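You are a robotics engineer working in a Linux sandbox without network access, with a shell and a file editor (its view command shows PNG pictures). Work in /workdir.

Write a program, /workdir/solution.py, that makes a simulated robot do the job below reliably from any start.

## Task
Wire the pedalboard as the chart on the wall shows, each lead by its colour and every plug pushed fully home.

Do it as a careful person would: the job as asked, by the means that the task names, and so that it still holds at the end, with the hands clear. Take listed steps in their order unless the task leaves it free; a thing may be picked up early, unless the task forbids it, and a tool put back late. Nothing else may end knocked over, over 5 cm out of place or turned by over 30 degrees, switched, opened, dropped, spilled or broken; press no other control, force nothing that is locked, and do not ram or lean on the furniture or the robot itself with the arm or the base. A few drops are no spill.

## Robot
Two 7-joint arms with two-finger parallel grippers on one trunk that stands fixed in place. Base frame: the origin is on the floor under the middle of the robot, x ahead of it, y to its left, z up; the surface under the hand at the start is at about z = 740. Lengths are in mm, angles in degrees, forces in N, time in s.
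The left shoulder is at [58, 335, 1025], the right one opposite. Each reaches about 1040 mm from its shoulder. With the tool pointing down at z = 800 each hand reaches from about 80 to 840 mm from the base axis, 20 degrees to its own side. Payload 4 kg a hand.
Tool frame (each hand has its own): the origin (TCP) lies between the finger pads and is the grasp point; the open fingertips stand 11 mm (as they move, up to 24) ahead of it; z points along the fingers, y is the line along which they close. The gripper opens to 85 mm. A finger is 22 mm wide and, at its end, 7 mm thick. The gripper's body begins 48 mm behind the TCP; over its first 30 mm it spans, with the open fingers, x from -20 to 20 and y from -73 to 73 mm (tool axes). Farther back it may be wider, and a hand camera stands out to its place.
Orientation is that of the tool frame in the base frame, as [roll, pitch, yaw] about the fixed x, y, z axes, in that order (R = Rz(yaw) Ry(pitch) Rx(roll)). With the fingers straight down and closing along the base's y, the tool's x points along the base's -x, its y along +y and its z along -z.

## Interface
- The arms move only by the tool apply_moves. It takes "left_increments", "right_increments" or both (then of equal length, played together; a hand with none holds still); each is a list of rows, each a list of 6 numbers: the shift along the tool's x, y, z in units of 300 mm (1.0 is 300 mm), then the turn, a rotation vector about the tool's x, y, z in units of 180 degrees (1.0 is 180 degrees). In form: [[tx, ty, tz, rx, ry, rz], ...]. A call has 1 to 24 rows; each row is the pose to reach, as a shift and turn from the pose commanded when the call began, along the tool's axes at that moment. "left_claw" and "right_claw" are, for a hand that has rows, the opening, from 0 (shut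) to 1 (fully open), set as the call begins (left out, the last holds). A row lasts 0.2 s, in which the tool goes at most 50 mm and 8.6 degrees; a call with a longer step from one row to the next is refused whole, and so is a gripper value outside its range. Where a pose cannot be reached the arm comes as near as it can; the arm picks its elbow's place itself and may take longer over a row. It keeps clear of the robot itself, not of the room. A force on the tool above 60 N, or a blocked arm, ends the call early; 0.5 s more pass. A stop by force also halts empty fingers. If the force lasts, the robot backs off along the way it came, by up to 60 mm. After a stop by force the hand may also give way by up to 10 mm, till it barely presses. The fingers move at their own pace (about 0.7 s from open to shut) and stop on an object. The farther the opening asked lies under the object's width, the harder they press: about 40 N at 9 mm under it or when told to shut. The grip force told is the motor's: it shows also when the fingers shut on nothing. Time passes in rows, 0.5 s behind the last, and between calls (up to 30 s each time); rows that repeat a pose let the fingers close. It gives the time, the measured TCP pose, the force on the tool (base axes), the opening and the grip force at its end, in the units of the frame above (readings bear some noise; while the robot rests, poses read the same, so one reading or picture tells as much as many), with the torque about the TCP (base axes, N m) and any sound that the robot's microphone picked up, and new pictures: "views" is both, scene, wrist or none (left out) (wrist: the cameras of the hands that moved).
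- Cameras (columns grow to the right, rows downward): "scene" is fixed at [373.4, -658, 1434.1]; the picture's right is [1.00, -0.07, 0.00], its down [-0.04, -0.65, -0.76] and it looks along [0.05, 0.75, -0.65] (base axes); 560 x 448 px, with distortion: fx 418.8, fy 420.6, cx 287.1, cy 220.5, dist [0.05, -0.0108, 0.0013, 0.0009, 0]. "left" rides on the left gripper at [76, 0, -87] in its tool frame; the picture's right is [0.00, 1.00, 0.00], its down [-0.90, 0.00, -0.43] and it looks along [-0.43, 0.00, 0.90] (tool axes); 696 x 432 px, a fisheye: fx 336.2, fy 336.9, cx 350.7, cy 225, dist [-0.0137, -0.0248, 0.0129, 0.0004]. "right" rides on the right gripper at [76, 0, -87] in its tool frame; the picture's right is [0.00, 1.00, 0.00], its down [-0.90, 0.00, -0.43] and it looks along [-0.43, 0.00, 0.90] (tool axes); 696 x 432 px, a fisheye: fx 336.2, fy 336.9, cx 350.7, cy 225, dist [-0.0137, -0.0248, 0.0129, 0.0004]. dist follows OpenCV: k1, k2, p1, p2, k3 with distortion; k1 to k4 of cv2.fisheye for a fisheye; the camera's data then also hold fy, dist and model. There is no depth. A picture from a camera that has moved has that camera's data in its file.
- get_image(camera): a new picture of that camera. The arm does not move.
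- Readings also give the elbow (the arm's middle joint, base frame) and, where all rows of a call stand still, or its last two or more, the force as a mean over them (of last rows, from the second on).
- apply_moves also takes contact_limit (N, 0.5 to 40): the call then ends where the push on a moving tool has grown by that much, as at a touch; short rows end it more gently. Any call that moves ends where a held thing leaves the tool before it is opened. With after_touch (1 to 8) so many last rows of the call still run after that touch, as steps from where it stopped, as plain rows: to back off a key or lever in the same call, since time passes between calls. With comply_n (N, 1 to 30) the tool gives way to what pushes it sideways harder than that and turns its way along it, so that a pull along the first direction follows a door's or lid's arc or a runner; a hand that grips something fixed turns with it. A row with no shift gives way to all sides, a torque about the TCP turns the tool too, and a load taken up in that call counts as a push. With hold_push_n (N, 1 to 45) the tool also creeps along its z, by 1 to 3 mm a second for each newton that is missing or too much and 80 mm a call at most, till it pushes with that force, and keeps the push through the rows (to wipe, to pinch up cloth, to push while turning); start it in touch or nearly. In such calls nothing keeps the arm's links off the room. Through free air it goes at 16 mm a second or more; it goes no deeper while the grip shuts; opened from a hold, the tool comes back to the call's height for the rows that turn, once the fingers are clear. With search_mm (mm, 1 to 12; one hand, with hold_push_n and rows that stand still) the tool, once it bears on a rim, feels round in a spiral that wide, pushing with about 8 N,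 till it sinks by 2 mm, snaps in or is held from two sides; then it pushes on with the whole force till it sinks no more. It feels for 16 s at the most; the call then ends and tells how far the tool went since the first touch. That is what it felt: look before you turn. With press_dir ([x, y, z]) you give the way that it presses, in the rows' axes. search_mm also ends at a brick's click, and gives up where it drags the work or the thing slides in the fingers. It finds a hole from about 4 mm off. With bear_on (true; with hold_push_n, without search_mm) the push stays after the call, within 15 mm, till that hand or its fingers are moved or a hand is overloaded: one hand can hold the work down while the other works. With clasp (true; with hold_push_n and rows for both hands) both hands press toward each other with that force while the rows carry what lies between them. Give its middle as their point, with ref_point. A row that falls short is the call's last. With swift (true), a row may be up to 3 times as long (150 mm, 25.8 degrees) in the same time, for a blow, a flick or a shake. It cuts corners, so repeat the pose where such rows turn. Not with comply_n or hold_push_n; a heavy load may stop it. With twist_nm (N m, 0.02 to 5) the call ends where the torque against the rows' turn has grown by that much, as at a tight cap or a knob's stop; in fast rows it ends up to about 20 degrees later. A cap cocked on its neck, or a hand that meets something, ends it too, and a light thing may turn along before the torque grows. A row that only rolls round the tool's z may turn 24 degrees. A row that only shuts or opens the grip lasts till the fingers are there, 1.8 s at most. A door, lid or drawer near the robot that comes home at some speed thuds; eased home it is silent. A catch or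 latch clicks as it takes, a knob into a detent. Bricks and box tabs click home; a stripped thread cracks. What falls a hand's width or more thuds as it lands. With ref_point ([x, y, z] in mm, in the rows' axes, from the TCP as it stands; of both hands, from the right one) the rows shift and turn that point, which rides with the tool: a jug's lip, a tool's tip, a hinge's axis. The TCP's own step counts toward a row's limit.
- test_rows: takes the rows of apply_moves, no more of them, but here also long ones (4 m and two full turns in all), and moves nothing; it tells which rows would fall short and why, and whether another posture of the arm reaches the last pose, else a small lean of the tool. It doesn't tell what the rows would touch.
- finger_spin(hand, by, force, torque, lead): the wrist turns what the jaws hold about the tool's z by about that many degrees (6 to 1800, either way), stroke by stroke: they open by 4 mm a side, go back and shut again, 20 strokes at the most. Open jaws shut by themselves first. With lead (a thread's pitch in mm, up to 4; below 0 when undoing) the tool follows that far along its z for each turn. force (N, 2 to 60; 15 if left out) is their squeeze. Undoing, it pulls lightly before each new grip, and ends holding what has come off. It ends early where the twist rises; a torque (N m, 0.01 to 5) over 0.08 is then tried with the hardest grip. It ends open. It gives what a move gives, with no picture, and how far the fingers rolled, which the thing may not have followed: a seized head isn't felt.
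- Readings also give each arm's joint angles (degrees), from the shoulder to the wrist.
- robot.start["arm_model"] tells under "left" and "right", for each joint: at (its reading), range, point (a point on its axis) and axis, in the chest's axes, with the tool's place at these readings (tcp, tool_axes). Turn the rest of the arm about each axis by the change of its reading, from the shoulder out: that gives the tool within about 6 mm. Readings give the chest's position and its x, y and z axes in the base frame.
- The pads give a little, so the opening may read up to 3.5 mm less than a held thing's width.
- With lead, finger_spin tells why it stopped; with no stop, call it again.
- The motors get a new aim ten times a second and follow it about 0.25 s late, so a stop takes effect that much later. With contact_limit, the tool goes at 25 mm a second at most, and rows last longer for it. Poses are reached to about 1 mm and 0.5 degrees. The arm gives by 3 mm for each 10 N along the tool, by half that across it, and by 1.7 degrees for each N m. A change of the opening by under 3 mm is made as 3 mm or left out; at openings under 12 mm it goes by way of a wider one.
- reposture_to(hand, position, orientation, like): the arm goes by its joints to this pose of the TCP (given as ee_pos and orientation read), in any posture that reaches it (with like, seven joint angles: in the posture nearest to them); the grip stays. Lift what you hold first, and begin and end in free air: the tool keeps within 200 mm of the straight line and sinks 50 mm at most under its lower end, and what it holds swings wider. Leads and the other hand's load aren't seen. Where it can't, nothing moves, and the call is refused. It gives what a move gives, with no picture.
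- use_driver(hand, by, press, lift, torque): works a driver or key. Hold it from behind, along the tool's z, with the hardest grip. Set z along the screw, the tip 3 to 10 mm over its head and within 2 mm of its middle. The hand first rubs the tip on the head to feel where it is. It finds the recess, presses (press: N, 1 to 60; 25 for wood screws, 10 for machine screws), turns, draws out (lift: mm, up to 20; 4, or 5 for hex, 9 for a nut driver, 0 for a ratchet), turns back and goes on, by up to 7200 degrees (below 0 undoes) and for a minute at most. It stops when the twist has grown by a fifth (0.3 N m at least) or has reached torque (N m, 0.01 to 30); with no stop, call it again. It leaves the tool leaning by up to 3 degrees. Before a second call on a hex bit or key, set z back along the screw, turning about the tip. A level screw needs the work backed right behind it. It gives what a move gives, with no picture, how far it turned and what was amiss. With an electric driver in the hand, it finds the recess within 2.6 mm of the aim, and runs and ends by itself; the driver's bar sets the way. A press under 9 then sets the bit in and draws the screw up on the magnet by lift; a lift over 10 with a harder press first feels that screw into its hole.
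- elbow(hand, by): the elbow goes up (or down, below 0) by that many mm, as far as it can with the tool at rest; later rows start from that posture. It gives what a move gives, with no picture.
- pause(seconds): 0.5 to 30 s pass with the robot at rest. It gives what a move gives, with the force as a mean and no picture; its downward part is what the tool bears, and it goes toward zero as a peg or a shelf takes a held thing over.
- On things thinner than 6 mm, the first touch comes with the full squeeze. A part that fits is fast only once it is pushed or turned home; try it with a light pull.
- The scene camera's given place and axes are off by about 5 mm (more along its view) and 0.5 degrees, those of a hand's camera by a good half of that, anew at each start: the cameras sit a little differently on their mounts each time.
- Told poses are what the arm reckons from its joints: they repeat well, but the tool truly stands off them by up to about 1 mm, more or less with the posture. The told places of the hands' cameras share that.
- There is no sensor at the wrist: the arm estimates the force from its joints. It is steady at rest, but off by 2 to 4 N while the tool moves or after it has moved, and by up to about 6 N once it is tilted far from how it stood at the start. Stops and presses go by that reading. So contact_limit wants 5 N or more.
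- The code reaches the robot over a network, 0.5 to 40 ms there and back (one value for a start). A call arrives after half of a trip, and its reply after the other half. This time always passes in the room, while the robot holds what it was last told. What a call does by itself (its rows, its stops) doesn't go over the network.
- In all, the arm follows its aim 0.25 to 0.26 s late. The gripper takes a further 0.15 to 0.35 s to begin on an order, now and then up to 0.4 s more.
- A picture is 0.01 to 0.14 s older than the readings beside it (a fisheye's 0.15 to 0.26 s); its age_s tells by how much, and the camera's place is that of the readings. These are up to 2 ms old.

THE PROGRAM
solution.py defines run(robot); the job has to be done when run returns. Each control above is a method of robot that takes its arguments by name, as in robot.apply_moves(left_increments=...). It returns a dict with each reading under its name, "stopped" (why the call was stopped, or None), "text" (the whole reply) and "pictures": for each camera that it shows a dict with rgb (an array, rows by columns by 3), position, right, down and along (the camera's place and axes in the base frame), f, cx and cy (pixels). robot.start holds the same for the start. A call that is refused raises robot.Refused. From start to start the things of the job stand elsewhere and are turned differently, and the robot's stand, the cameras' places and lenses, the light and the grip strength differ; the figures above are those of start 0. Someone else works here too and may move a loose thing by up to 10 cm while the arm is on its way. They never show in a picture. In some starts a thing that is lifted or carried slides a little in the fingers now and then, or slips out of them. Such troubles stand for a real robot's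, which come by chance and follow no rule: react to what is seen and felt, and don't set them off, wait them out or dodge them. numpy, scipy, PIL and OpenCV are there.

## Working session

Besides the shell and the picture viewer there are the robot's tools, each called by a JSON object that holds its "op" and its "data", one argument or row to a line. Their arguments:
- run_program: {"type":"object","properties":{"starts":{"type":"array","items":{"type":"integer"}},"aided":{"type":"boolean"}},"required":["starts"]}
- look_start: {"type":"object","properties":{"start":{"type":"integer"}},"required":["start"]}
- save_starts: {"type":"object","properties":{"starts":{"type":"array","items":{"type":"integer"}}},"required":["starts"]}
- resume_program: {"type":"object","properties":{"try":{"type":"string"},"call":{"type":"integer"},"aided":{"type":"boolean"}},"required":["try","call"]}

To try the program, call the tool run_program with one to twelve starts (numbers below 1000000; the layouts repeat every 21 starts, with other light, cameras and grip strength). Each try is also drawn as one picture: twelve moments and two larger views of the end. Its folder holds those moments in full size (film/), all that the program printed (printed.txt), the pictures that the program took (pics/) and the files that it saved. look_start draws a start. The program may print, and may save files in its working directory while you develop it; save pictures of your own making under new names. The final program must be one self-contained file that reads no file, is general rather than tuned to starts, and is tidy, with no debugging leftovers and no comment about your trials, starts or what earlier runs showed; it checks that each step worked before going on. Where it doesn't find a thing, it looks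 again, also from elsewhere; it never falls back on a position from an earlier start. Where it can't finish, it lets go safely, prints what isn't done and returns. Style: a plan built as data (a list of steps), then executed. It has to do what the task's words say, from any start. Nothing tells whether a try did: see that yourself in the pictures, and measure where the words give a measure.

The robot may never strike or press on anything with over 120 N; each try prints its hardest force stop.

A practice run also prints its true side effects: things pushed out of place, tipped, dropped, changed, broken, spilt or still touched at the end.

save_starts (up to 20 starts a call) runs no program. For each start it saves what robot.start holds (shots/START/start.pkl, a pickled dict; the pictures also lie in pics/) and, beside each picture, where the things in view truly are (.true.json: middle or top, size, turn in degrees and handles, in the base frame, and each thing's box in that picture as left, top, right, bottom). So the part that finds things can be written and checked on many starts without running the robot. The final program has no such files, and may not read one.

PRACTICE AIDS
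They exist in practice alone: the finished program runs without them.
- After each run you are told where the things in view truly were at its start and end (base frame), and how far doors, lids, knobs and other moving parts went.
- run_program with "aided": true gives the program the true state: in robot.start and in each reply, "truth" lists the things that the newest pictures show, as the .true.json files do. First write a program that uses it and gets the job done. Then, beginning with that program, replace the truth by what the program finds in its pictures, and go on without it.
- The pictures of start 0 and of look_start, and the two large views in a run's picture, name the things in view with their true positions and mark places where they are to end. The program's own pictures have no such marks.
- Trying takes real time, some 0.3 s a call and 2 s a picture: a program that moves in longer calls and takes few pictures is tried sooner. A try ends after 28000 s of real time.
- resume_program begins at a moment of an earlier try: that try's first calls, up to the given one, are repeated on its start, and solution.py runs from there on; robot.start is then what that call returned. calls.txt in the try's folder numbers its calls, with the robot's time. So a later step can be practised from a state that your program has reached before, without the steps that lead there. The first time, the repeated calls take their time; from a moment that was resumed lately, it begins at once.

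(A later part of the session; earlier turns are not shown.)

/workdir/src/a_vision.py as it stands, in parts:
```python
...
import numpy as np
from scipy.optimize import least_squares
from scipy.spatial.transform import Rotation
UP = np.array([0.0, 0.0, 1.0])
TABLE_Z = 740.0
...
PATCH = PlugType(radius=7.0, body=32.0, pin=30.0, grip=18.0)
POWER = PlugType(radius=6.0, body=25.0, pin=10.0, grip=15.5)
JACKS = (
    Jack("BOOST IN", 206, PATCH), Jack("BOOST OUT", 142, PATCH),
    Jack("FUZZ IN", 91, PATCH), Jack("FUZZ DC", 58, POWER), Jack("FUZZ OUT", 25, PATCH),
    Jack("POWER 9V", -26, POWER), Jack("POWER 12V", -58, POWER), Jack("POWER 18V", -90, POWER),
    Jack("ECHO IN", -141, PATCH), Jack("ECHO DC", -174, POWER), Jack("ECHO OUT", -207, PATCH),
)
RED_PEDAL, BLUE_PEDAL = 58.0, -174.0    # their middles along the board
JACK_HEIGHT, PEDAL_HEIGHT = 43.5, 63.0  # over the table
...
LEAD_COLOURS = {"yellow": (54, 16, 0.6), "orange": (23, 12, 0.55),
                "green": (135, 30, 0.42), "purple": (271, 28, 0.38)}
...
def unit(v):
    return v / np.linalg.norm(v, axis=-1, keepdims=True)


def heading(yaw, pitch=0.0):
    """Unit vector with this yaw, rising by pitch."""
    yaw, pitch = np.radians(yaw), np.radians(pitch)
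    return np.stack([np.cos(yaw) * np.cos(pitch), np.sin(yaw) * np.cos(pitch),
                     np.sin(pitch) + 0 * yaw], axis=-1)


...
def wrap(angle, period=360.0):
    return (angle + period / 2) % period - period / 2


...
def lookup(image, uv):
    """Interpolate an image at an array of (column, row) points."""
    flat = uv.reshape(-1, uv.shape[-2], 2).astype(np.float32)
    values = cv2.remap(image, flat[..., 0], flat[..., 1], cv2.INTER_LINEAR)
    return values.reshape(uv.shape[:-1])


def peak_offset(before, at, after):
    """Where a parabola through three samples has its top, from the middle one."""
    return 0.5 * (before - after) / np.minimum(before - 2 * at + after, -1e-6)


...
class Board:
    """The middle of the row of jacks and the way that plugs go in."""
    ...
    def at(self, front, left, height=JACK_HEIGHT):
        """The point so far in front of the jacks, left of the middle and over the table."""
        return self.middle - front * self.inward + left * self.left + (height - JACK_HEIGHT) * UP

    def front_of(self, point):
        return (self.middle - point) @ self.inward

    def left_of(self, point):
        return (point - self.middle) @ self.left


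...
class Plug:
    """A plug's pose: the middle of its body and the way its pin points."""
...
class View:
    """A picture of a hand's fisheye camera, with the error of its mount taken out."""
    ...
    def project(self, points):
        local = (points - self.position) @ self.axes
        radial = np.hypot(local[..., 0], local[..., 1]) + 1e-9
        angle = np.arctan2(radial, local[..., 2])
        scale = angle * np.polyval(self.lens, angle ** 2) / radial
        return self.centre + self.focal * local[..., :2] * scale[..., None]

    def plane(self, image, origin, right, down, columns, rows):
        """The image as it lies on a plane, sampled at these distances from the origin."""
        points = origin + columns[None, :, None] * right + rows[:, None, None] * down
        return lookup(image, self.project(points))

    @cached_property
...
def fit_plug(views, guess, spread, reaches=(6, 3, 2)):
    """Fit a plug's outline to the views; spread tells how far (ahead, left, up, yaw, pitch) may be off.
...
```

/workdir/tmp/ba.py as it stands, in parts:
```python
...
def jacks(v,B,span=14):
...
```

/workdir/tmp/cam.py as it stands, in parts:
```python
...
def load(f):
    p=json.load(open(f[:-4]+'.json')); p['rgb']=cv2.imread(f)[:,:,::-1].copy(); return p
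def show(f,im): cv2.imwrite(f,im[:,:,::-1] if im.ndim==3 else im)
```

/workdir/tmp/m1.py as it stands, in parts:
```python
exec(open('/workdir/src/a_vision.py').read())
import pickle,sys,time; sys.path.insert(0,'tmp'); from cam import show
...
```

View /workdir/tmp/sheet1.png

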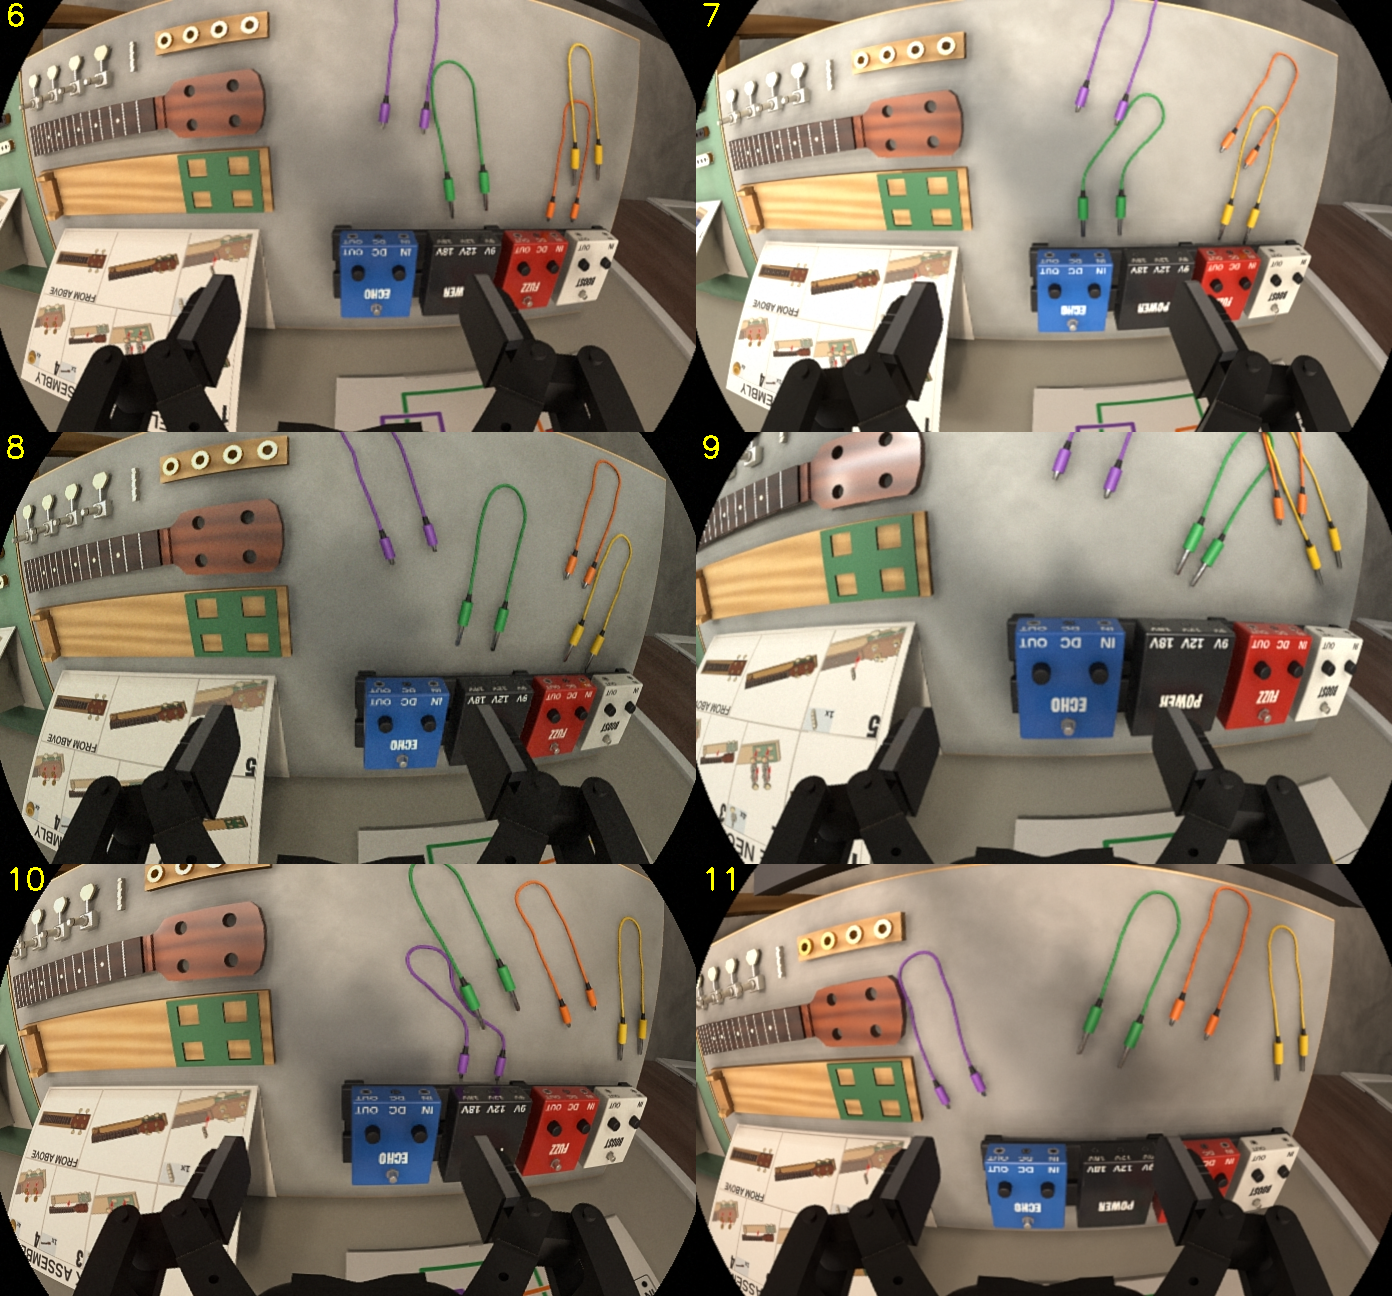

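View /workdir/runs/005_start0/film.png

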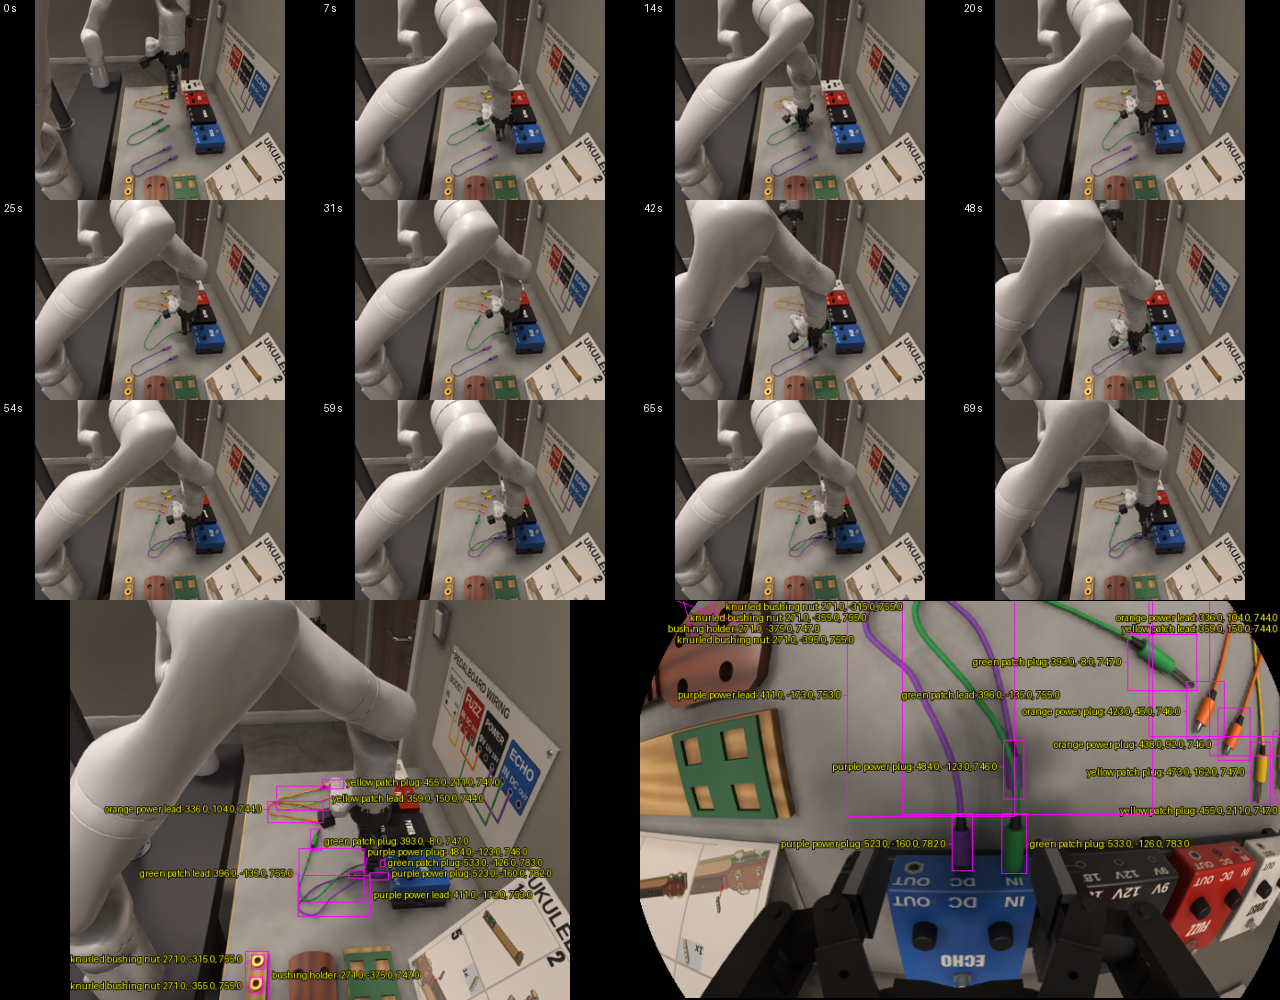

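```bash
cd /workdir && for r in 007 008 009; do echo == $r; head -16 runs/${r}_start0/log.txt; done; python - <<'E'
import pickle
s=pickle.load(open('shots/0/start.pkl','rb'))
print([k for k in s]); 
for h in ('left','right'):
    m=s['arm_model'][h]; print(h, type(m), list(m) if isinstance(m,dict) else len(m)); 
    print(m)
E
grep -n "test_rows" -r runs/*/calls.txt | head -3; grep -n "test" runs/003_start0/printed.txt runs/004_start0/printed.txt runs/004_start0/log.txt | head -5; head -c 1500 runs/004_start8/printed.txt
```

```text
== 007
off 0 0 54.5 [ 4.   0.4 -0.2] [-179.9, -0.7, -179.8] [-9.2, -0.2, 1.6] 12.0 None None
off 0 1.5 58.9 [4.2 0.4 0.3] [180.0, -0.8, -179.7] [-5.7, -0.2, -0.9] 12.0 None None
off 0 -1.5 63.3 [3.7 0.4 0. ] [180.0, -0.4, -179.8] [-10.1, 0.2, 6.2] 12.0 None None
off 1.5 0 67.7 [4.1 0.6 0.1] [-179.8, -0.4, 180.0] [-9.4, -2.0, 3.7] 12.0 None None
off -1.5 0 72.0 [4.  0.3 0. ] [179.9, -0.4, -179.8] [-8.5, 2.4, 2.0] 12.0 None None
off 0 2.5 76.4 [4.4 0.6 0.4] [-180.0, -0.6, -179.8] [-6.9, 0.6, -2.2] 12.0 None None
off 0 -2.5 80.8 [ 1.8  0.5 -2.1] [-179.9, -0.7, -179.8] [-12.3, -0.4, 5.3] 12.0 None None
off 2.5 0 85.2 [3.8 0.8 0.2] [-179.7, -0.5, 179.9] [-9.0, -4.2, 5.7] 12.0 None None
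off -2.5 0 89.6 [4.  0.2 0.3] [179.8, -0.4, -179.6] [-8.4, 3.4, 2.9] 12.0 None None
off 0 3.5 94.0 [4.1 0.3 0.8] [179.9, -0.7, -179.8] [-8.3, 0.9, -2.2] 12.0 None None
off 0 -3.5 98.3 [ 1.8  0.8 -3.7] [-179.9, -0.7, -179.8] [-11.8, -0.6, 3.4] 12.0 None None
off 3.5 0 102.7 [ 1.8  4.3 -0.2] [180.0, -0.7, -179.7] [-10.9, 0.2, 5.2] 12.0 None None
search 111.2 [8.1 0.5 1.5] [-180.0, -3.8, 179.8] [-1.1, 1.0, -0.1] 11.5 None stopped in row 3 (right hand): it sank and bears again, or is held from two sides; the commanded pose is now the measured one
: 0.1
left_joint angles: [-69.8, 22.6, -68.0, 102.8, 22.3, 69.8, 175.4]
left_elbow: [105.1, 480.0, 1416.1]
== 008
start [-4.2  0.5  0.5] [-179.7, 0.3, 179.7] [0.3, 1.3, -0.4] [-0.19, 0.07, -0.06] 13.7  
push 6 [ 5.3  0.5 -0.7] [-179.8, 0.1, 179.8] [-2.0, 1.7, -1.7] [-0.26, 0.01, -0.04] 13.7  
push 12 [10.9  0.5 -0.4] [-179.7, 0.0, 179.8] [-4.3, 0.9, -2.6] [-0.11, -0.09, -0.03] 13.7  
push 16 [15.1  0.5 -0.1] [-179.7, -0.3, 179.9] [-4.1, 0.6, -2.7] [-0.08, 0.01, -0.05] 13.7  
push 20 [17.6  0.5 -0.4] [-179.7, -0.4, 179.9] [-5.6, 0.7, -2.6] [-0.13, 0.02, -0.1] 13.7  
push 23 [18.1  0.5 -0.3] [-179.6, -0.6, 180.0] [-10.0, 0.2, -1.2] [-0.15, -0.03, -0.14] 13.7  
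push 26 [18.6  0.3 -0.1] [-179.9, -1.0, 179.8] [-15.2, -0.4, 0.4] [-0.18, -0.07, -0.05] 13.7  
push 28 [18.7  0.3  0. ] [-179.7, -1.2, 180.0] [-17.2, -0.4, 0.7] [-0.15, -0.09, -0.11] 13.7  
push 30 [19.1  0.5  0. ] [-179.8, -1.8, 179.7] [-20.0, -2.5, 2.1] [-0.17, -0.06, -0.07] 13.7  
push 32 [21.2  0.6 -0.5] [-179.8, -1.9, 179.8] [-20.3, -0.4, 2.0] [-0.3, -0.05, -0.04] 13.7  
push 34 [28.2  0.5 -0.6] [-179.8, -1.9, 179.9] [-10.9, 0.7, -2.2] [-0.2, -0.17, -0.15] 13.7  
push 36 [30.9  0.3 -0.9] [-179.6, -1.1, -179.9] [-11.9, 0.6, -1.4] [-0.29, -0.17, -0.08] 13.7 snap 
push 38 [31.   0.3 -0.8] [-179.5, -1.3, -179.9] [-14.3, 0.5, -1.6] [-0.27, -0.14, -0.09] 13.7  
push 41 [31.1  0.3 -0.6] [-179.8, -1.7, 179.9] [-19.0, -0.1, 0.4] [-0.3, -0.15, -0.06] 13.7  
push 44 [31.3  0.4 -0.5] [-179.7, -2.0, 179.9] [-24.8, -2.1, 2.3] [-0.29, -0.12, -0.09] 13.7  
pull 0 [30.7  0.2 -1.3] [-180.0, -0.5, 179.9] [-4.6, 1.7, -2.8] [-0.26, -0.02, 0.09] 13.7  
== 009
start [-4.6  0.2  0.6] [179.9, 0.0, -179.9] [-0.2, 1.7, 0.5] [-0.26, -0.03, -0.15] 12.0  
push 3 [ 1.6  0.2 -0.3] [-180.0, -0.3, -179.9] [-3.8, -0.4, -2.2] [-0.2, -0.1, -0.09] 12.0  
push 6 [ 3.1  0.2 -0.2] [-179.9, -0.4, -179.8] [-5.5, -0.3, -0.7] [-0.3, -0.01, -0.09] 12.0  
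push 9 [4.1 0.4 0. ] [-179.9, -0.7, -179.8] [-8.5, -1.5, -0.5] [-0.13, 0.12, -0.14] 12.0  
push 11 [ 5.3  0.4 -0.1] [-179.9, -0.8, -179.8] [-10.2, -2.2, -0.1] [-0.02, 0.08, -0.14] 12.0  
push 13 [6.1 0.4 0.1] [-179.7, -1.4, 180.0] [-12.4, -1.9, 0.3] [-0.04, 0.11, -0.05] 12.0  
push 15 [6.7 0.3 0.1] [-179.7, -1.6, -180.0] [-15.7, -2.0, 1.2] [-0.06, 0.19, -0.04] 12.0  
push 17 [7.2 0.2 0.1] [-179.7, -1.8, -179.8] [-18.0, -2.6, 2.0] [-0.08, 0.27, -0.01] 12.0  
push 19 [11.3  0.4  0. ] [-179.9, -1.7, -179.8] [-16.1, -1.7, 0.9] [-0.21, -0.1, -0.08] 12.0 snap 
push 21 [11.4  0.4  0.1] [-179.8, -1.8, -179.8] [-19.3, -1.9, 2.2] [-0.26, -0.07, -0.08] 12.0  
push 23 [11.5  0.4  0.2] [-179.9, -2.2, -180.0] [-22.8, -1.7, 3.3] [-0.3, -0.1, -0.07] 12.0  
push 25 [11.8  0.4  0.2] [-179.9, -2.9, -179.8] [-26.2, -2.1, 3.6] [-0.3, -0.08, -0.05] 12.0  
push 27 [11.9  0.2  0.1] [-179.9, -3.0, -179.7] [-28.3, -2.3, 4.6] [-0.25, -0.08, -0.03] 12.0  
pull 0 [11.   0.4 -0.8] [180.0, -0.1, 179.9] [-4.0, 0.6, -3.5] [-0.14, -0.12, 0.05] 12.0  
pull -2 [10.9  0.4 -0.9] [179.9, 0.2, 179.8] [0.7, 0.7, -4.2] [-0.09, -0.19, 0.06] 12.0  
pull -4 [10.8  0.4 -0.9] [179.9, 0.4, 179.7] [4.3, 0.8, -5.3] [-0.15, -0.23, 0.06] 12.0  
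['stopped', 'text', 'time', 'left_ee_pos', 'left_orientation', 'left_ft_force', 'left_wrist_torque', 'left_grip_width', 'left_grasp_force', 'left_joint angles', 'left_elbow', 'right_ee_pos', 'right_orientation', 'right_ft_force', 'right_wrist_torque', 'right_grip_width', 'right_grasp_force', 'right_joint angles', 'right_elbow', 'chest position', 'chest axes', 'pictures', 'arm_model']
left <class 'dict'> ['at', 'range', 'point', 'axis', 'slides', 'tcp', 'tool_axes']
{'at': [-23.5, 30.74, -40.6, 81.06, 20.07, 75.43, 161.93], 'range': [[-175.0, 175.0], [-126.0, 126.0], [-175.0, 175.0], [2.0, 145.0], [-175.0, 175.0], [-117.0, 117.0], [-175.0, 175.0]], 'point': [[60.0, 330.0, -128.4], [57.9, 334.9, 0.0], [153.9, 383.7, 180.8], [251.2, 420.7, 363.8], [441.7, 352.1, 313.8], [539.1, 320.1, 287.3], [539.3, 319.8, 119.9]], 'axis': [[0.0, 0.0, -1.0], [-0.3988, 0.917, 0.0], [0.4688, 0.2039, 0.8595], [0.2101, 0.9193, -0.3327], [0.9204, -0.3008, -0.2499], [0.3106, 0.9506, -0.0004], [0.0015, -0.0009, -1.0]], 'slides': [False, False, False, False, False, False, False], 'tcp': [539.6, 319.7, -22.2], 'tool_axes': [[-1.0, 0.0004, -0.0015], [0.0004, 1.0, -0.0009], [0.0015, -0.0009, -1.0]]}
right <class 'dict'> ['at', 'range', 'point', 'axis', 'slides', 'tcp', 'tool_axes']
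{'at': [-5.92, 19.76, -43.52, 87.15, 13.75, 78.55, 141.34], 'range': [[-175.0, 175.0], [-126.0, 126.0], [-175.0, 175.0], [2.0, 145.0], [-175.0, 175.0], [-117.0, 117.0], [-175.0, 175.0]], 'point': [[60.0, -330.0, -128.4], [59.4, -335.3, 0.0], [129.5, -349.0, 198.0], [196.7, -351.3, 397.5], [352.6, -218.7, 357.6], [433.6, -153.8, 336.7], [433.5, -153.6, 169.2]], 'axis': [[0.0, 0.0, 1.0], [0.1031, 0.9947, 0.0], [-0.3363, 0.0349, -0.9411], [-0.5698, 0.7881, 0.2328], [-0.7656, -0.6121, 0.1981], [-0.6244, 0.7811, -0.0001], [-0.0003, -0.0002, 1.0]], 'slides': [False, False, False, False, False, False, False], 'tcp': [433.6, -153.6, 27.2], 'tool_axes': [[-1.0, 0.0003, -0.0003], [0.0003, 1.0, 0.0002], [0.0003, 0.0002, -1.0]]}
left t 2.9 want [ 400.  450. 1000.] got [400.4 449.8 999.8] rot err 0.14 F [2.0, -2.2, 0.2] w 85.1 0.0 None
right t 5.0 want [ 400. -400. 1000.] got [ 400.2 -400.3 1000.2] rot err 0.25 F [-1.1, 2.6, 0.8] w 85.1 0.1 None
left t 8.3 want [569. 180. 870.] got [568.7 181.1 870.4] rot err 0.26 F [2.3, -1.8, 3.0] w 85.1 0.0 None
left t 10.4 want [569.  70. 870.] got [569.2  69.1 870.4] rot err 0.26 F [-1.3, -0.2, 1.8] w 85.1 0.1 None
left t 11.8 want [529. 130. 830.] got [528.6 129.2 830.8] rot err 0.23 F [0.5, -3.1, 1.3] w 85.1 0.1 None
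left t 13.6 want [569. 130. 850.] got [568.4 129.2 849.8] rot err 0.22 F [-0.2, -2.1, 0.4] w 85.1 0.0 None
left t 16.1 want [569. 130. 850.] got [568.9 129.6 850.3] rot err 0.32 F [-1.2, -1.9, -0.1] w 85.1 0.2 None
left t 18.1 want [579. 130. 800.] got [578.8 128.8 800.5] rot err 0.22 F [-0.9, -1.3, 0.6] w 85.1 0.0 None
left t 19.3 want [579. 190. 800.] got [578.8 189.3 800.7] rot err 0.27 F [-1.0, -2.7, 1.6] w 85.1 0.1 None
left t 20.8 want [579.  70. 800.] got [578.8  69.1 800. ] rot err 0.22 F [1.0, -0.9, 0.3] w 85.1 0.2 None
left t 22.8 want [519. 130. 900.] got [519.  129.2 900.3] rot err 0.36 F [0.2, -2.4, 0.7] w 85.1 0.1 None
left t 25.4 want [539. 130. 950.] got [539.  129.3 950.2] rot err 0.14 F [0.6, -1.0, 1.1] w 85.1 0.0 None
left t 26.8 want [489. 130. 850.] got [488.8 129.6 850.2] rot err 0.10 F [1.2, -2.1, 1.9] w 85.1 0.1 None
left t 29.6 want [489. 130. 850.] got [488.9 129.5 850.4] rot err 0.10 F [1.2, -2.2, 2.0] w 14.3 0.0 None
lefgrep: runs/004_start0/log.txt: No such file or directory
```

```bash
cd /workdir && grep -n "test_rows" -B3 -A3 runs/00[345]_start0/solution.py | head -50; python - <<'E'
import pickle,cv2
L=pickle.load(open('runs/003_start0/log.pkl','rb'))
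cv2.imwrite('tmp/a.png',L[9]['pic']['rgb'][::-1,::-1,::-1])
E
```

```text
(no output)
```

View /workdir/tmp/a.png

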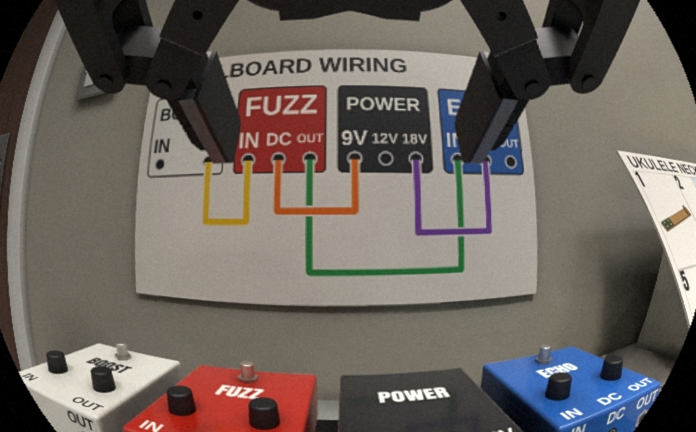

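```bash
cd /workdir && python - <<'E'
s=open('src/a_vision.py').read()
s=s.replace('''    flat = uv.reshape(-1, uv.shape[-2], 2).astype(np.float32)
    values = cv2.remap(image, flat[..., 0], flat[..., 1], cv2.INTER_LINEAR)
    return values.reshape(uv.shape[:-1])
''','''    return map_coordinates(image, [uv[..., 1], uv[..., 0]], order=1)


def patch(middle, yaw, alongs, acrosses):
    """A level grid of points around each middle, turned by its yaw."""
    along, across = (grid.reshape(-1, 1) for grid in np.meshgrid(alongs, acrosses))
    return middle[..., None, :] + along * heading(yaw)[..., None, :] + across * heading(yaw + 90)[..., None, :]
''')
s=s.replace("from scipy.optimize","from scipy.ndimage import map_coordinates\nfrom scipy.optimize")
s=s.replace('''        return self.middle - front * self.inward + left * self.left + (height - JACK_HEIGHT) * UP
''','''        return (self.middle - np.multiply.outer(front, self.inward) + np.multiply.outer(left, self.left)
                + np.multiply.outer(height - JACK_HEIGHT, UP))
''')
s=s.replace('''    def plane(self, image, origin, right, down, columns, rows):
        """The image as it lies on a plane, sampled at these distances from the origin."""
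        points = origin + columns[None, :, None] * right + rows[:, None, None] * down
        return lookup(image, self.project(points))
''','''    def sample(self, image, points):
        return lookup(image, self.project(points))
''')
open('src/a_vision.py','w').write(s)
E
cat > src/b_scene.py <<'E'


# ---------------------------------------------------------------- the board and its chart

def find_board(views):
    """Roughly place the board by the tops of its red and blue pedals; None if they don't show."""
    cell, width, depth = 2.0, 48, 57
    aheads, lefts = np.arange(300.0, 950, cell), np.arange(-700.0, 700, cell)
    apart = round((RED_PEDAL - BLUE_PEDAL) / cell)
    shares = {colour: [view.share(colour) for view in views] for colour in ("red", "blue")}
    best, board = 0.3, None
    for yaw in range(-12, 13, 2):
        level = Board(np.array([0, 0, TABLE_Z + JACK_HEIGHT]), yaw)
        tops = level.at(-aheads[:, None], lefts, PEDAL_HEIGHT)
        pixels = [view.project(tops) for view in views]
        fits = {}
        for colour, images in shares.items():
            seen = sum(lookup(image, uv) for image, uv in zip(images, pixels))
            inner = cv2.boxFilter(seen, -1, (width, depth), normalize=False)
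            outer = cv2.boxFilter(seen, -1, (width + 12, depth + 12), normalize=False)
            fits[colour] = np.maximum(inner - (outer - inner) / 2, 0) / (width * depth)
        score = np.sqrt(fits["red"][:, apart:] * fits["blue"][:, :-apart])
        row, column = np.unravel_index(score.argmax(), score.shape)
        if score[row, column] > best:
            best = score[row, column]
            board = Board(level.at(depth * cell / 2 - aheads[row], lefts[column] - BLUE_PEDAL), yaw)
    return board


JACK_CELL, JACK_RADIUS = 0.25, 6.0


def jack_match(view, board, jack, span):
    """How well the pedal's front looks like this jack, for each shift (up, left) within span."""
    steps = np.arange(-span - JACK_RADIUS, span + JACK_RADIUS + 0.01, JACK_CELL)
    face = view.sample(view.grey, board.at(0, jack.offset + steps, JACK_HEIGHT + steps[:, None]))
    face -= face.mean()
    inner = steps[np.abs(steps) <= JACK_RADIUS + 0.01]
    radius = np.hypot(inner, inner[:, None])
    if jack.takes is PATCH:
        shape, mask = np.clip((radius - 3.0) / 1.2, 0, 1), radius < 5.6
    else:
        shape, mask = np.exp(-((radius - 3.9) / 0.6) ** 2), radius < 5.3
    shape = unit(((shape - shape[mask].mean()) * mask).ravel()).reshape(mask.shape)

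    def total(image, weights):
        return cv2.matchTemplate(image, weights.astype(np.float32), cv2.TM_CCORR)

    variation = np.maximum(total(face ** 2, mask) - total(face, mask) ** 2 / mask.sum(), 0)
    faces_camera = unit(board.at(0, jack.offset) - view.position) @ board.inward > 0.3
    return total(face, shape) / np.sqrt(variation + mask.sum()) * faces_camera


def find_jacks(view, board, span, jacks=JACKS):
    """Where the jacks show on the pedals' front, all shifted alike by up to span: {jack: point}."""
    matches = [jack_match(view, board, jack, span) for jack in jacks]
    joint = sum(np.maximum(cv2.dilate(match, np.ones((9, 9))), 0) ** 4 for match in matches)
    common = np.unravel_index(cv2.GaussianBlur(joint, (0, 0), 3).argmax(), joint.shape)
    near = np.zeros(joint.shape, bool)
    near[tuple(slice(max(at - 10, 1), min(at + 11, len(joint) - 1)) for at in common)] = True
    found = {}
    for jack, match in zip(jacks, matches):
        row, column = np.unravel_index((match * near).argmax(), match.shape)
        if match[row, column] > 0.6:
            fine = np.array([peak_offset(*match[row - 1:row + 2, column]),
                             peak_offset(*match[row, column - 1:column + 2])])
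            if np.abs(fine).max() <= 1:
                up, left = (fine + [row, column]) * JACK_CELL - span
                found[jack] = board.at(0, jack.offset + left, JACK_HEIGHT + up)
    return found


def calibrate(pictures, board):
    """The camera's mount and the board's place that explain the jacks in all pictures; None if none do."""
    state = np.r_[np.zeros(6), board.middle, board.yaw]
    for span in (16, 10, 4):
        sightings = []
        for picture in pictures:
            view = View(picture, state[:6])
            found = find_jacks(view, Board(state[6:9], state[9]), span)
            if len(found) >= 3:
                sightings.append((picture, np.array([jack.offset for jack in found], float),
                                  view.project(np.array(list(found.values())))))
        if len(sightings) < 4:
            return None

        def misses(trial):
            return np.concatenate([View(picture, trial[:6]).project(Board(trial[6:9], trial[9]).at(0, offsets))
                                   - pixels for picture, offsets, pixels in sightings]).ravel()

        state = least_squares(lambda trial: np.r_[misses(trial), trial[:3] / 3, trial[3:6] / 0.5],
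                              state, loss="soft_l1", f_scale=0.7).x
    if np.median(np.abs(misses(state))) > 0.8:
        return None
    return state[:6], Board(state[6:9], state[9])


def read_chart(view, board):
    """The two jacks that the chart joins in each colour; None if it can't be read."""
    cell, wall = 1.5, -200.0
    lefts, heights = np.arange(-400.0, 400, cell), np.arange(150.0, 450, cell)
    pixels = view.project(board.at(wall, lefts, heights[:, None]))
    boxes = []
    for colour in ("red", "blue"):
        mask = cv2.morphologyEx((lookup(view.share(colour), pixels) > 0.5).astype(np.uint8),
                                cv2.MORPH_OPEN, np.ones((3, 3)))
        count, _, stats, _ = cv2.connectedComponentsWithStats(cv2.morphologyEx(mask, cv2.MORPH_CLOSE,
                                                                               np.ones((7, 7))))
        if count < 2:
            return None
        column, row, width, _, _ = stats[1 + stats[1:, cv2.CC_STAT_AREA].argmax()]
        boxes.append((lefts[column] + (width - 1) * cell / 2, heights[row]))
    red, blue = np.array(boxes)
    scale = (red - blue) / (RED_PEDAL - BLUE_PEDAL)
    wiring = {colour: [] for colour in LEAD_COLOURS}
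    shares = {colour: view.share(colour) for colour in LEAD_COLOURS}
    for jack in JACKS:
        left, foot = blue + scale * (jack.offset - BLUE_PEDAL)
        below = board.at(wall, left + scale[0] * np.arange(-9.0, 10), foot - scale[0] * np.arange(6.0, 24)[:, None])
        for colour, share in shares.items():
            if np.median(view.sample(share, below).max(axis=1)) > 0.4:
                wiring[colour].append(jack)
    wiring = {colour: jacks for colour, jacks in wiring.items() if jacks}
    pairs = all(len(jacks) == 2 and jacks[0].takes is jacks[1].takes for jacks in wiring.values())
    return wiring if pairs and len(wiring) == len(LEAD_COLOURS) else None


def plug_at(board, colour, jack, gap=0.0):
    """A plug in line with the jack, with this gap between its body and the pedal."""
    return Plug(colour, jack.takes, board.at(gap + jack.takes.body / 2, jack.offset), board.inward)


def find_in_jack(view, board, colour, jack):
    """The plug of this colour that sticks in the jack, however deep; None if there is none."""
    kind, share = jack.takes, view.share(colour)
    gaps = np.arange(-4.0, kind.pin)
    middles = board.at(gaps + kind.body / 2, jack.offset, JACK_HEIGHT + 3)
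    acrosses = np.linspace(-0.6, 0.6, 5) * kind.radius
    body = view.sample(share, patch(middles, board.yaw, np.linspace(-0.4, 0.5, 10) * -kind.body, acrosses))
    boot = view.sample(share, patch(middles, board.yaw, -kind.body / 2 - np.arange(6.0, 10), acrosses))
    score = body.mean(axis=1) - boot.mean(axis=1)
    if score.max() < 0.4:
        return None
    guess = plug_at(board, colour, jack, gaps[score.argmax()])
    return fit_plug([view], guess, np.array([6, 1, 0.1, 1, 0.1]), reaches=(9, 3, 2))[0]


# ---------------------------------------------------------------- the leads on the table

class TableMap:
    """The table in front of the board as one view shows it, with a pixel to the mm."""
    FRONTS, LEFTS = np.arange(0.0, 331), np.arange(-350.0, 351)

    def __init__(self, view, board):
        self.view, self.board = view, board
        self.points = board.at(self.FRONTS[:, None], self.LEFTS, 6.0)
        self.pixels = view.project(self.points)

    def layer(self, image):
        return lookup(image, self.pixels)

    def cells(self, points):
        return np.stack([self.board.left_of(points) - self.LEFTS[0], self.board.front_of(points)], axis=-1)

    def sample(self, layer, points):
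        return lookup(layer, self.cells(points))

    def plugs(self, colour, kind):
        """The loose plugs of a colour: a coloured bar with a black boot and a cable at one end."""
        share, grey = self.layer(self.view.share(colour)), self.layer(self.view.grey)
        dark = np.clip(1 - grey / (cv2.blur(grey, (41, 41)) + 5), 0, 1) * (1 - share)
        thick = (cv2.blur(share, (9, 9)) > 0.5) & (self.FRONTS[:, None] > 12)
        middles, yaws = self.points[::2, ::2][thick[::2, ::2]][:, None], np.arange(-180.0, 180, 6)
        half, radius = kind.body / 2, kind.radius

        def seen(layer, alongs, acrosses):
            return self.sample(layer, patch(middles, yaws, alongs, acrosses))

        wide = cv2.dilate(share, np.ones((5, 5)))
        body = seen(share, np.linspace(2 - half, half - 2, 7), [2.5 - radius, 0, radius - 2.5]).mean(axis=2)
        flanks = seen(share, np.linspace(-half, half, 5), [-radius - 3.5, radius + 3.5]).mean(axis=2)
        ends = seen(share, [-half - 5.5, half + 5.5], [-4, 0, 4]).mean(axis=2)
        boot = seen(dark, -half - np.array([4, 6, 8]), [0]).mean(axis=2)
        cable = seen(wide, -half - kind.boot - np.array([4, 8, 12]), [0]).mean(axis=2)
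        ahead = seen(wide, half + np.array([8, 14, 18, 22]), [0]).mean(axis=2)
        score = body - flanks - 0.7 * ends + 0.3 * boot + 0.3 * (cable - ahead)
        found = []
        while score.size and score.max() > 0.6 and len(found) < 2:
            index, turn = np.unravel_index(score.argmax(), score.shape)
            middle = np.r_[middles[index, 0, :2], self.board.table + radius]
            guess = Plug(colour, kind, middle, heading(yaws[turn]))
            found.append(fit_plug([self.view], guess, np.array([4, 4, 0.1, 8, 0.1]))[0])
            offsets = middles[:, 0] - middle
            score[(np.abs(offsets @ guess.axis) < 0.9 * kind.body)
                  & (np.abs(offsets @ np.cross(UP, guess.axis)) < 1.7 * radius)] = 0
        return found
E
cat > tmp/t1.py <<'E'
import pickle,json,time,sys
for f in 'a_vision','b_scene': exec(open(f'/workdir/src/{f}.py').read())
np.set_printoptions(suppress=True,precision=1,linewidth=160)
for i in list(range(21)):
    s=pickle.load(open(f'shots/{i}/start.pkl','rb'))
    vs=[View(s['pictures'][c]) for c in ('left','right')]
    t=time.time(); b=find_board(vs); t=time.time()-t
    out=f'{i} {b.middle} {b.yaw} {t:.1f}s '
    b=Board(b.middle,0)
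    for c,v in zip(('left','right'),vs):
        T=[t for t in json.load(open(f'shots/{i}/pics/000_{c}.true.json'))['things'] if 'plug' in t['name']]
        m=TableMap(v,b); miss=len(T); bad=[]
        for col in LEAD_COLOURS:
            k=PATCH if col in('yellow','green') else POWER
            for p in m.plugs(col,k):
                cen=(p.tip+p.tail)/2
                d=[(np.linalg.norm((cen-t['centre'])[:2]),wrap(p.yaw-t['yaw']-90)) for t in T if t['name'].startswith(col)]
                d=min(d) if d else (999,0)
                if d[0]<14 and abs(d[1])<12: miss-=1
                else: bad.append((col,int(d[0]),int(d[1])))
        out+=f'| {c} of {len(T)} miss {miss} bad {bad} '
    print(out,flush=True)
E
time python tmp/t1.py
```

```text
0 [537.   16.  783.5] 0 0.8s | left of 8 miss 2 bad [('purple', 39, -148), ('purple', 16, -1)] | right of 8 miss 0 bad [] 
1 [545.   20.  783.5] 0 0.7s | left of 8 miss 0 bad [] | right of 8 miss 0 bad [] 
2 [531.2  15.1 783.5] 4 0.7s | left of 8 miss 0 bad [] | right of 8 miss 0 bad [] 
3 [547.   62.  783.5] 0 0.7s | left of 8 miss 0 bad [] | right of 8 miss 0 bad [] 
4 [541.   16.  783.5] 0 0.7s | left of 8 miss 2 bad [('purple', 27, -149)] | right of 8 miss 0 bad [] 
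5 [535.   18.  783.5] 0 0.7s | left of 8 miss 0 bad [] | right of 8 miss 0 bad [] 
6 [543.   16.  783.5] 0 0.7s | left of 8 miss 0 bad [] | right of 8 miss 0 bad [] 
7 [571.   78.  783.5] 0 0.7s | left of 8 miss 0 bad [] | right of 8 miss 0 bad [] 
8 [643.   70.  783.5] 0 0.7s | left of 8 miss 0 bad [] | right of 8 miss 0 bad [] 
9 [543.   16.  783.5] 0 0.7s | left of 8 miss 0 bad [] | right of 8 miss 0 bad [] 
10 [591.   16.  783.5] 0 0.7s | left of 8 miss 0 bad [] | right of 8 miss 0 bad [] 
11 [529.8 121.3 783.5] 4 0.7s | left of 8 miss 1 bad [('purple', 12, 67)] | right of 8 miss 0 bad [] 
12 [547.   16.  783.5] 0 0.7s | left of 8 miss 2 bad [('yellow', 2, -23), ('yellow', 2, -21)] | right of 8 miss 0 bad [] 
13 [571.  -32.  783.5] 0 0.7s | left of 8 miss 1 bad [('purple', 37, 155)] | right of 8 miss 1 bad [] 
14 [529.2  15.  783.5] 4 0.7s | left of 8 miss 0 bad [] | right of 8 miss 0 bad [] 
15 [543.   12.  783.5] 0 0.7s | left of 8 miss 0 bad [] | right of 8 miss 0 bad [] 
16 [549.  -34.  783.5] 0 0.7s | left of 8 miss 0 bad [] | right of 8 miss 0 bad [] 
17 [537.   22.  783.5] 0 0.7s | left of 8 miss 0 bad [] | right of 8 miss 0 bad [] 
18 [569.  -80.  783.5] 0 0.7s | left of 8 miss 0 bad [] | right of 8 miss 0 bad [] 
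19 [535.4  13.4 783.5] 4 0.7s | left of 8 miss 0 bad [] | right of 8 miss 0 bad [] 
20 [543.   18.  783.5] 0 0.7s | left of 8 miss 0 bad [] | right of 8 miss 0 bad [] 
real	0m40.083s
user	0m39.586s
sys	0m0.508s
```

```bash
cd /workdir && cat > tmp/t2.py <<'E'
import pickle,json,time,sys
for f in 'a_vision','b_scene': exec(open(f'/workdir/src/{f}.py').read())
np.set_printoptions(suppress=True,precision=2,linewidth=160)
C=pickle.load(open('tmp/corr.pkl','rb'))
for st in (0,5,8):
    L=pickle.load(open(f'runs/004_start{st}/log.pkl','rb'))
    s=pickle.load(open(f'shots/{st}/start.pkl','rb'))
    b=find_board([View(s['pictures'][c]) for c in ('left','right')])
    for h in ('left','right'):
        pics=[l['pic'] for l in L if l['cam']==h]
        print(st,h,C[st,h])
        for sub,bb in (([0,1,2,3,4,5,6,7,8,9],b),([0,3,4,6,7,8,9],b),([0,3,4,6,7,8,9],Board(b.middle+[-8,3,0],4))):
            t=time.time(); r=calibrate([pics[i] for i in sub],bb)
            print('    ',r and np.r_[r[0],r[1].middle,r[1].yaw],'%.1fs'%(time.time()-t))
L=pickle.load(open('runs/003_start0/log.pkl','rb'))
print(read_chart(View(L[9]['pic']),Board(np.array([540,14,783.5]),0)))
E
python tmp/t2.py
```

```text
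0 left [  2.83  -2.86   3.54   0.12   0.39  -0.03 539.28  14.31 784.01  -0.07]
     [  2.96  -2.82   3.45   0.09   0.31   0.06 539.16  14.15 784.14  -0.21] 2.1s
     [  2.73  -3.     3.62   0.08   0.36   0.01 539.37  14.18 784.06  -0.08] 1.5s
     None 0.5s
0 right [  1.04   1.71  -1.38  -0.51   0.07   0.22 540.01  14.24 783.49  -0.15]
     [  1.13   1.54  -1.44  -0.54   0.02   0.29 540.03  14.15 783.48  -0.24] 2.1s
     [  0.69   1.5   -1.18  -0.53   0.14   0.24 540.04  14.3  783.29  -0.15] 1.5s
     [  0.69   1.5   -1.18  -0.53   0.14   0.24 540.04  14.3  783.29  -0.15] 1.5s
5 left [ -2.37   2.34   0.47  -0.61  -0.11  -0.3  539.26  15.34 784.35   0.01]
     [ -2.11   2.24   0.62  -0.58  -0.21  -0.21 539.12  15.25 784.1   -0.12] 2.0s
     [ -1.99   2.17   0.42  -0.59  -0.25  -0.17 538.97  15.18 784.14  -0.19] 1.4s
     None 0.5s
5 right [ -0.35  -1.91   0.93   0.43   0.17   0.31 539.94  14.77 783.47   0.03]
     [ -0.03  -1.71   0.66   0.41   0.05   0.42 540.07  14.63 783.87  -0.13] 2.0s
     [ -0.31  -2.66   1.56   0.39   0.17   0.34 539.96  14.77 782.65  -0.02] 1.4s
     None 0.5s
8 left [ -3.31  -0.65   0.14  -0.54   0.12  -0.03 640.22  65.5  783.26   0.08]
     [ -3.16  -0.73   0.19  -0.54   0.06   0.04 640.14  65.43 783.16  -0.01] 2.0s
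     [ -2.9   -0.31  -0.14  -0.54  -0.03   0.09 640.01  65.36 783.65  -0.1 ] 1.4s
     None 0.5s
8 right [  0.45   1.34   3.38  -0.08   0.12  -0.18 640.3   65.77 782.9    0.12]
     [  0.33   1.37   3.18  -0.11   0.18  -0.25 640.17  65.89 783.08   0.22] 2.1s
     [  0.3    0.77   4.04  -0.08   0.23  -0.33 640.14  65.98 782.05   0.31] 1.4s
     None 0.5s
None
```

```bash
cd /workdir && python - <<'E'
import pickle,json
for i in range(21):
    s=pickle.load(open(f'shots/{i}/start.pkl','rb'))
    z=sorted({t['centre'][2] for t in json.load(open(f'shots/{i}/pics/000_scene.true.json'))['things'] if 'patch plug' in t['name']})
    print(i,s['left_ee_pos'],s['left_orientation'],s['right_ee_pos'],s['right_orientation'],s['chest position'],z)
E
grep -h "^  *[0-9]* " runs/005_start0/calls.txt | head -3; tail -n 12 runs/007_start0/log.txt | cut -c1-300
```

```text
0 [539.5, 319.7, 1002.6] [-179.9, 0.1, -180.0] [433.5, -153.5, 1051.9] [-180.0, 0.0, 180.0] [0.0, 0.0, 1024.7] [747.0]
1 [494.6, 225.6, 1047.6] [180.0, 0.0, -179.9] [509.6, -188.8, 988.5] [180.0, 0.0, 180.0] [0.1, 0.0, 1024.9] [747.0]
2 [504.3, 202.1, 1042.5] [180.0, 0.0, -180.0] [442.1, -126.7, 1042.4] [-179.9, 0.0, -179.9] [-0.2, 0.2, 1024.7] [747.0]
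3 [517.3, 350.8, 1039.3] [180.0, 0.0, 180.0] [533.6, -103.7, 1002.0] [179.9, 0.1, 180.0] [0.1, -0.0, 1024.6] [747.0]
4 [550.3, 300.7, 991.3] [-180.0, 0.0, -179.9] [502.2, -207.9, 1040.3] [179.9, 0.0, -179.9] [0.2, -0.1, 1024.6] [747.0]
5 [432.7, 155.8, 1074.3] [180.0, 0.0, -179.9] [494.4, -226.9, 1036.4] [-180.0, 0.2, 180.0] [0.1, -0.0, 1024.9] [747.0]
6 [420.2, 186.2, 1094.3] [-180.0, 0.0, -180.0] [416.3, -195.1, 1079.2] [-179.9, 0.1, 179.9] [-0.0, -0.1, 1024.8] [747.0]
7 [462.2, 285.4, 1090.6] [180.0, -0.1, 180.0] [437.5, -140.8, 1082.0] [180.0, 0.0, -179.9] [-0.1, -0.0, 1024.9] [747.0]
8 [445.8, 311.6, 1045.9] [180.0, 0.1, -179.9] [514.3, -175.6, 1041.2] [-180.0, 0.0, 180.0] [-0.0, 0.0, 1024.9] [747.0]
9 [433.3, 154.2, 1071.5] [180.0, 0.1, 180.0] [512.2, -180.4, 987.3] [-179.9, -0.1, -180.0] [0.1, 0.2, 1024.8] [747.0]
10 [424.1, 178.0, 1079.7] [180.0, 0.0, -179.9] [502.7, -206.8, 1026.0] [180.0, 0.1, 180.0] [-0.0, -0.1, 1024.8] [747.0]
11 [484.2, 456.1, 996.6] [-180.0, 0.0, 180.0] [374.5, -34.3, 1023.1] [180.0, 0.0, 180.0] [0.1, -0.1, 1024.8] [747.0]
12 [469.5, 273.7, 1082.6] [179.9, 0.0, -179.9] [507.0, -195.2, 1025.0] [-180.0, 0.0, -179.9] [-0.2, -0.1, 1024.9] [747.0]
13 [511.6, 183.1, 1018.4] [-180.0, 0.1, -179.9] [495.3, -223.4, 1022.8] [-180.0, 0.1, -179.9] [0.0, 0.0, 1024.6] [747.0]
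14 [477.5, 260.1, 1004.1] [-180.0, 0.0, -179.9] [437.7, -139.5, 1082.9] [180.0, 0.0, -179.9] [0.2, -0.1, 1024.8] [747.0]
15 [433.1, 154.4, 1092.9] [180.0, -0.1, -179.9] [434.1, -151.8, 1051.4] [180.0, 0.0, -180.0] [-0.0, -0.0, 1024.8] [747.0]
16 [443.5, 118.5, 1042.3] [-180.0, -0.1, -179.9] [471.1, -270.9, 1075.7] [-180.0, 0.1, 180.0] [-0.1, 0.0, 1024.8] [747.0]
17 [494.0, 226.7, 1055.4] [180.0, 0.0, 180.0] [518.3, -162.2, 1027.1] [-180.0, 0.0, 180.0] [0.1, 0.0, 1024.8] [747.0]
18 [446.9, 105.7, 1034.6] [180.0, 0.0, 179.9] [464.8, -282.0, 1054.3] [179.9, 0.1, 180.0] [-0.0, -0.1, 1025.0] [747.0]
19 [489.0, 236.8, 989.3] [-179.9, 0.1, -179.9] [511.4, -184.8, 1031.6] [-180.0, 0.1, -180.0] [-0.2, -0.0, 1024.9] [747.0]
20 [479.7, 256.1, 1067.9] [179.9, 0.1, -179.9] [503.3, -203.6, 1011.3] [180.0, 0.0, -179.9] [0.1, 0.0, 1024.7] [747.0]
push 12 115.8 [8.6 0.8 1.9] [-179.6, -5.3, -179.8] [-21.3, -2.3, 8.7] 12.0 None None
push 16 116.9 [9.  0.8 1.7] [-179.5, -6.0, -179.8] [-27.1, -2.4, 8.4] 12.0 None None
push 10 118.0 [8.8 0.8 1.5] [-179.6, -5.3, -179.8] [-18.1, -1.6, 5.2] 12.0 None None
push 4 119.1 [8.5 0.5 1.2] [-179.8, -4.5, -179.9] [-8.0, 0.6, 1.7] 12.0 None None
push 0 120.3 [8.3 0.5 1.1] [-179.9, -4.0, 180.0] [-1.1, 1.3, -0.3] 12.0 None None
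push -2 121.4 [8.1 0.5 1. ] [-179.9, -3.7, 179.9] [2.9, 1.3, -1.4] 12.0 None None
push -4 122.7 [3.9 0.6 1.5] [-179.8, -4.1, 180.0] [-1.5, 0.3, 0.8] 12.0 None None
push -6 123.8 [3.  0.8 1.5] [-179.9, -4.0, 180.0] [0.4, 0.5, 0.2] 12.0 None None
push -8 124.9 [0.4 0.8 1.3] [-179.9, -4.0, 180.0] [-0.1, 0.6, 0.8] 12.0 None None
push -10 126.1 [-1.1  0.8  1.9] [-179.9, -4.0, 180.0] [0.7, 0.3, 1.0] 12.0 None None
push -12 127.2 [-3.   1.2  1.8] [-179.9, -4.0, 180.0] [0.8, 0.8, 0.7] 12.0 None None
push -14 128.3 [-5.7  1.3  1.6] [-179.9, -4.0, 180.0] [-0.8, 1.0, -0.7] 12.0 None None
```

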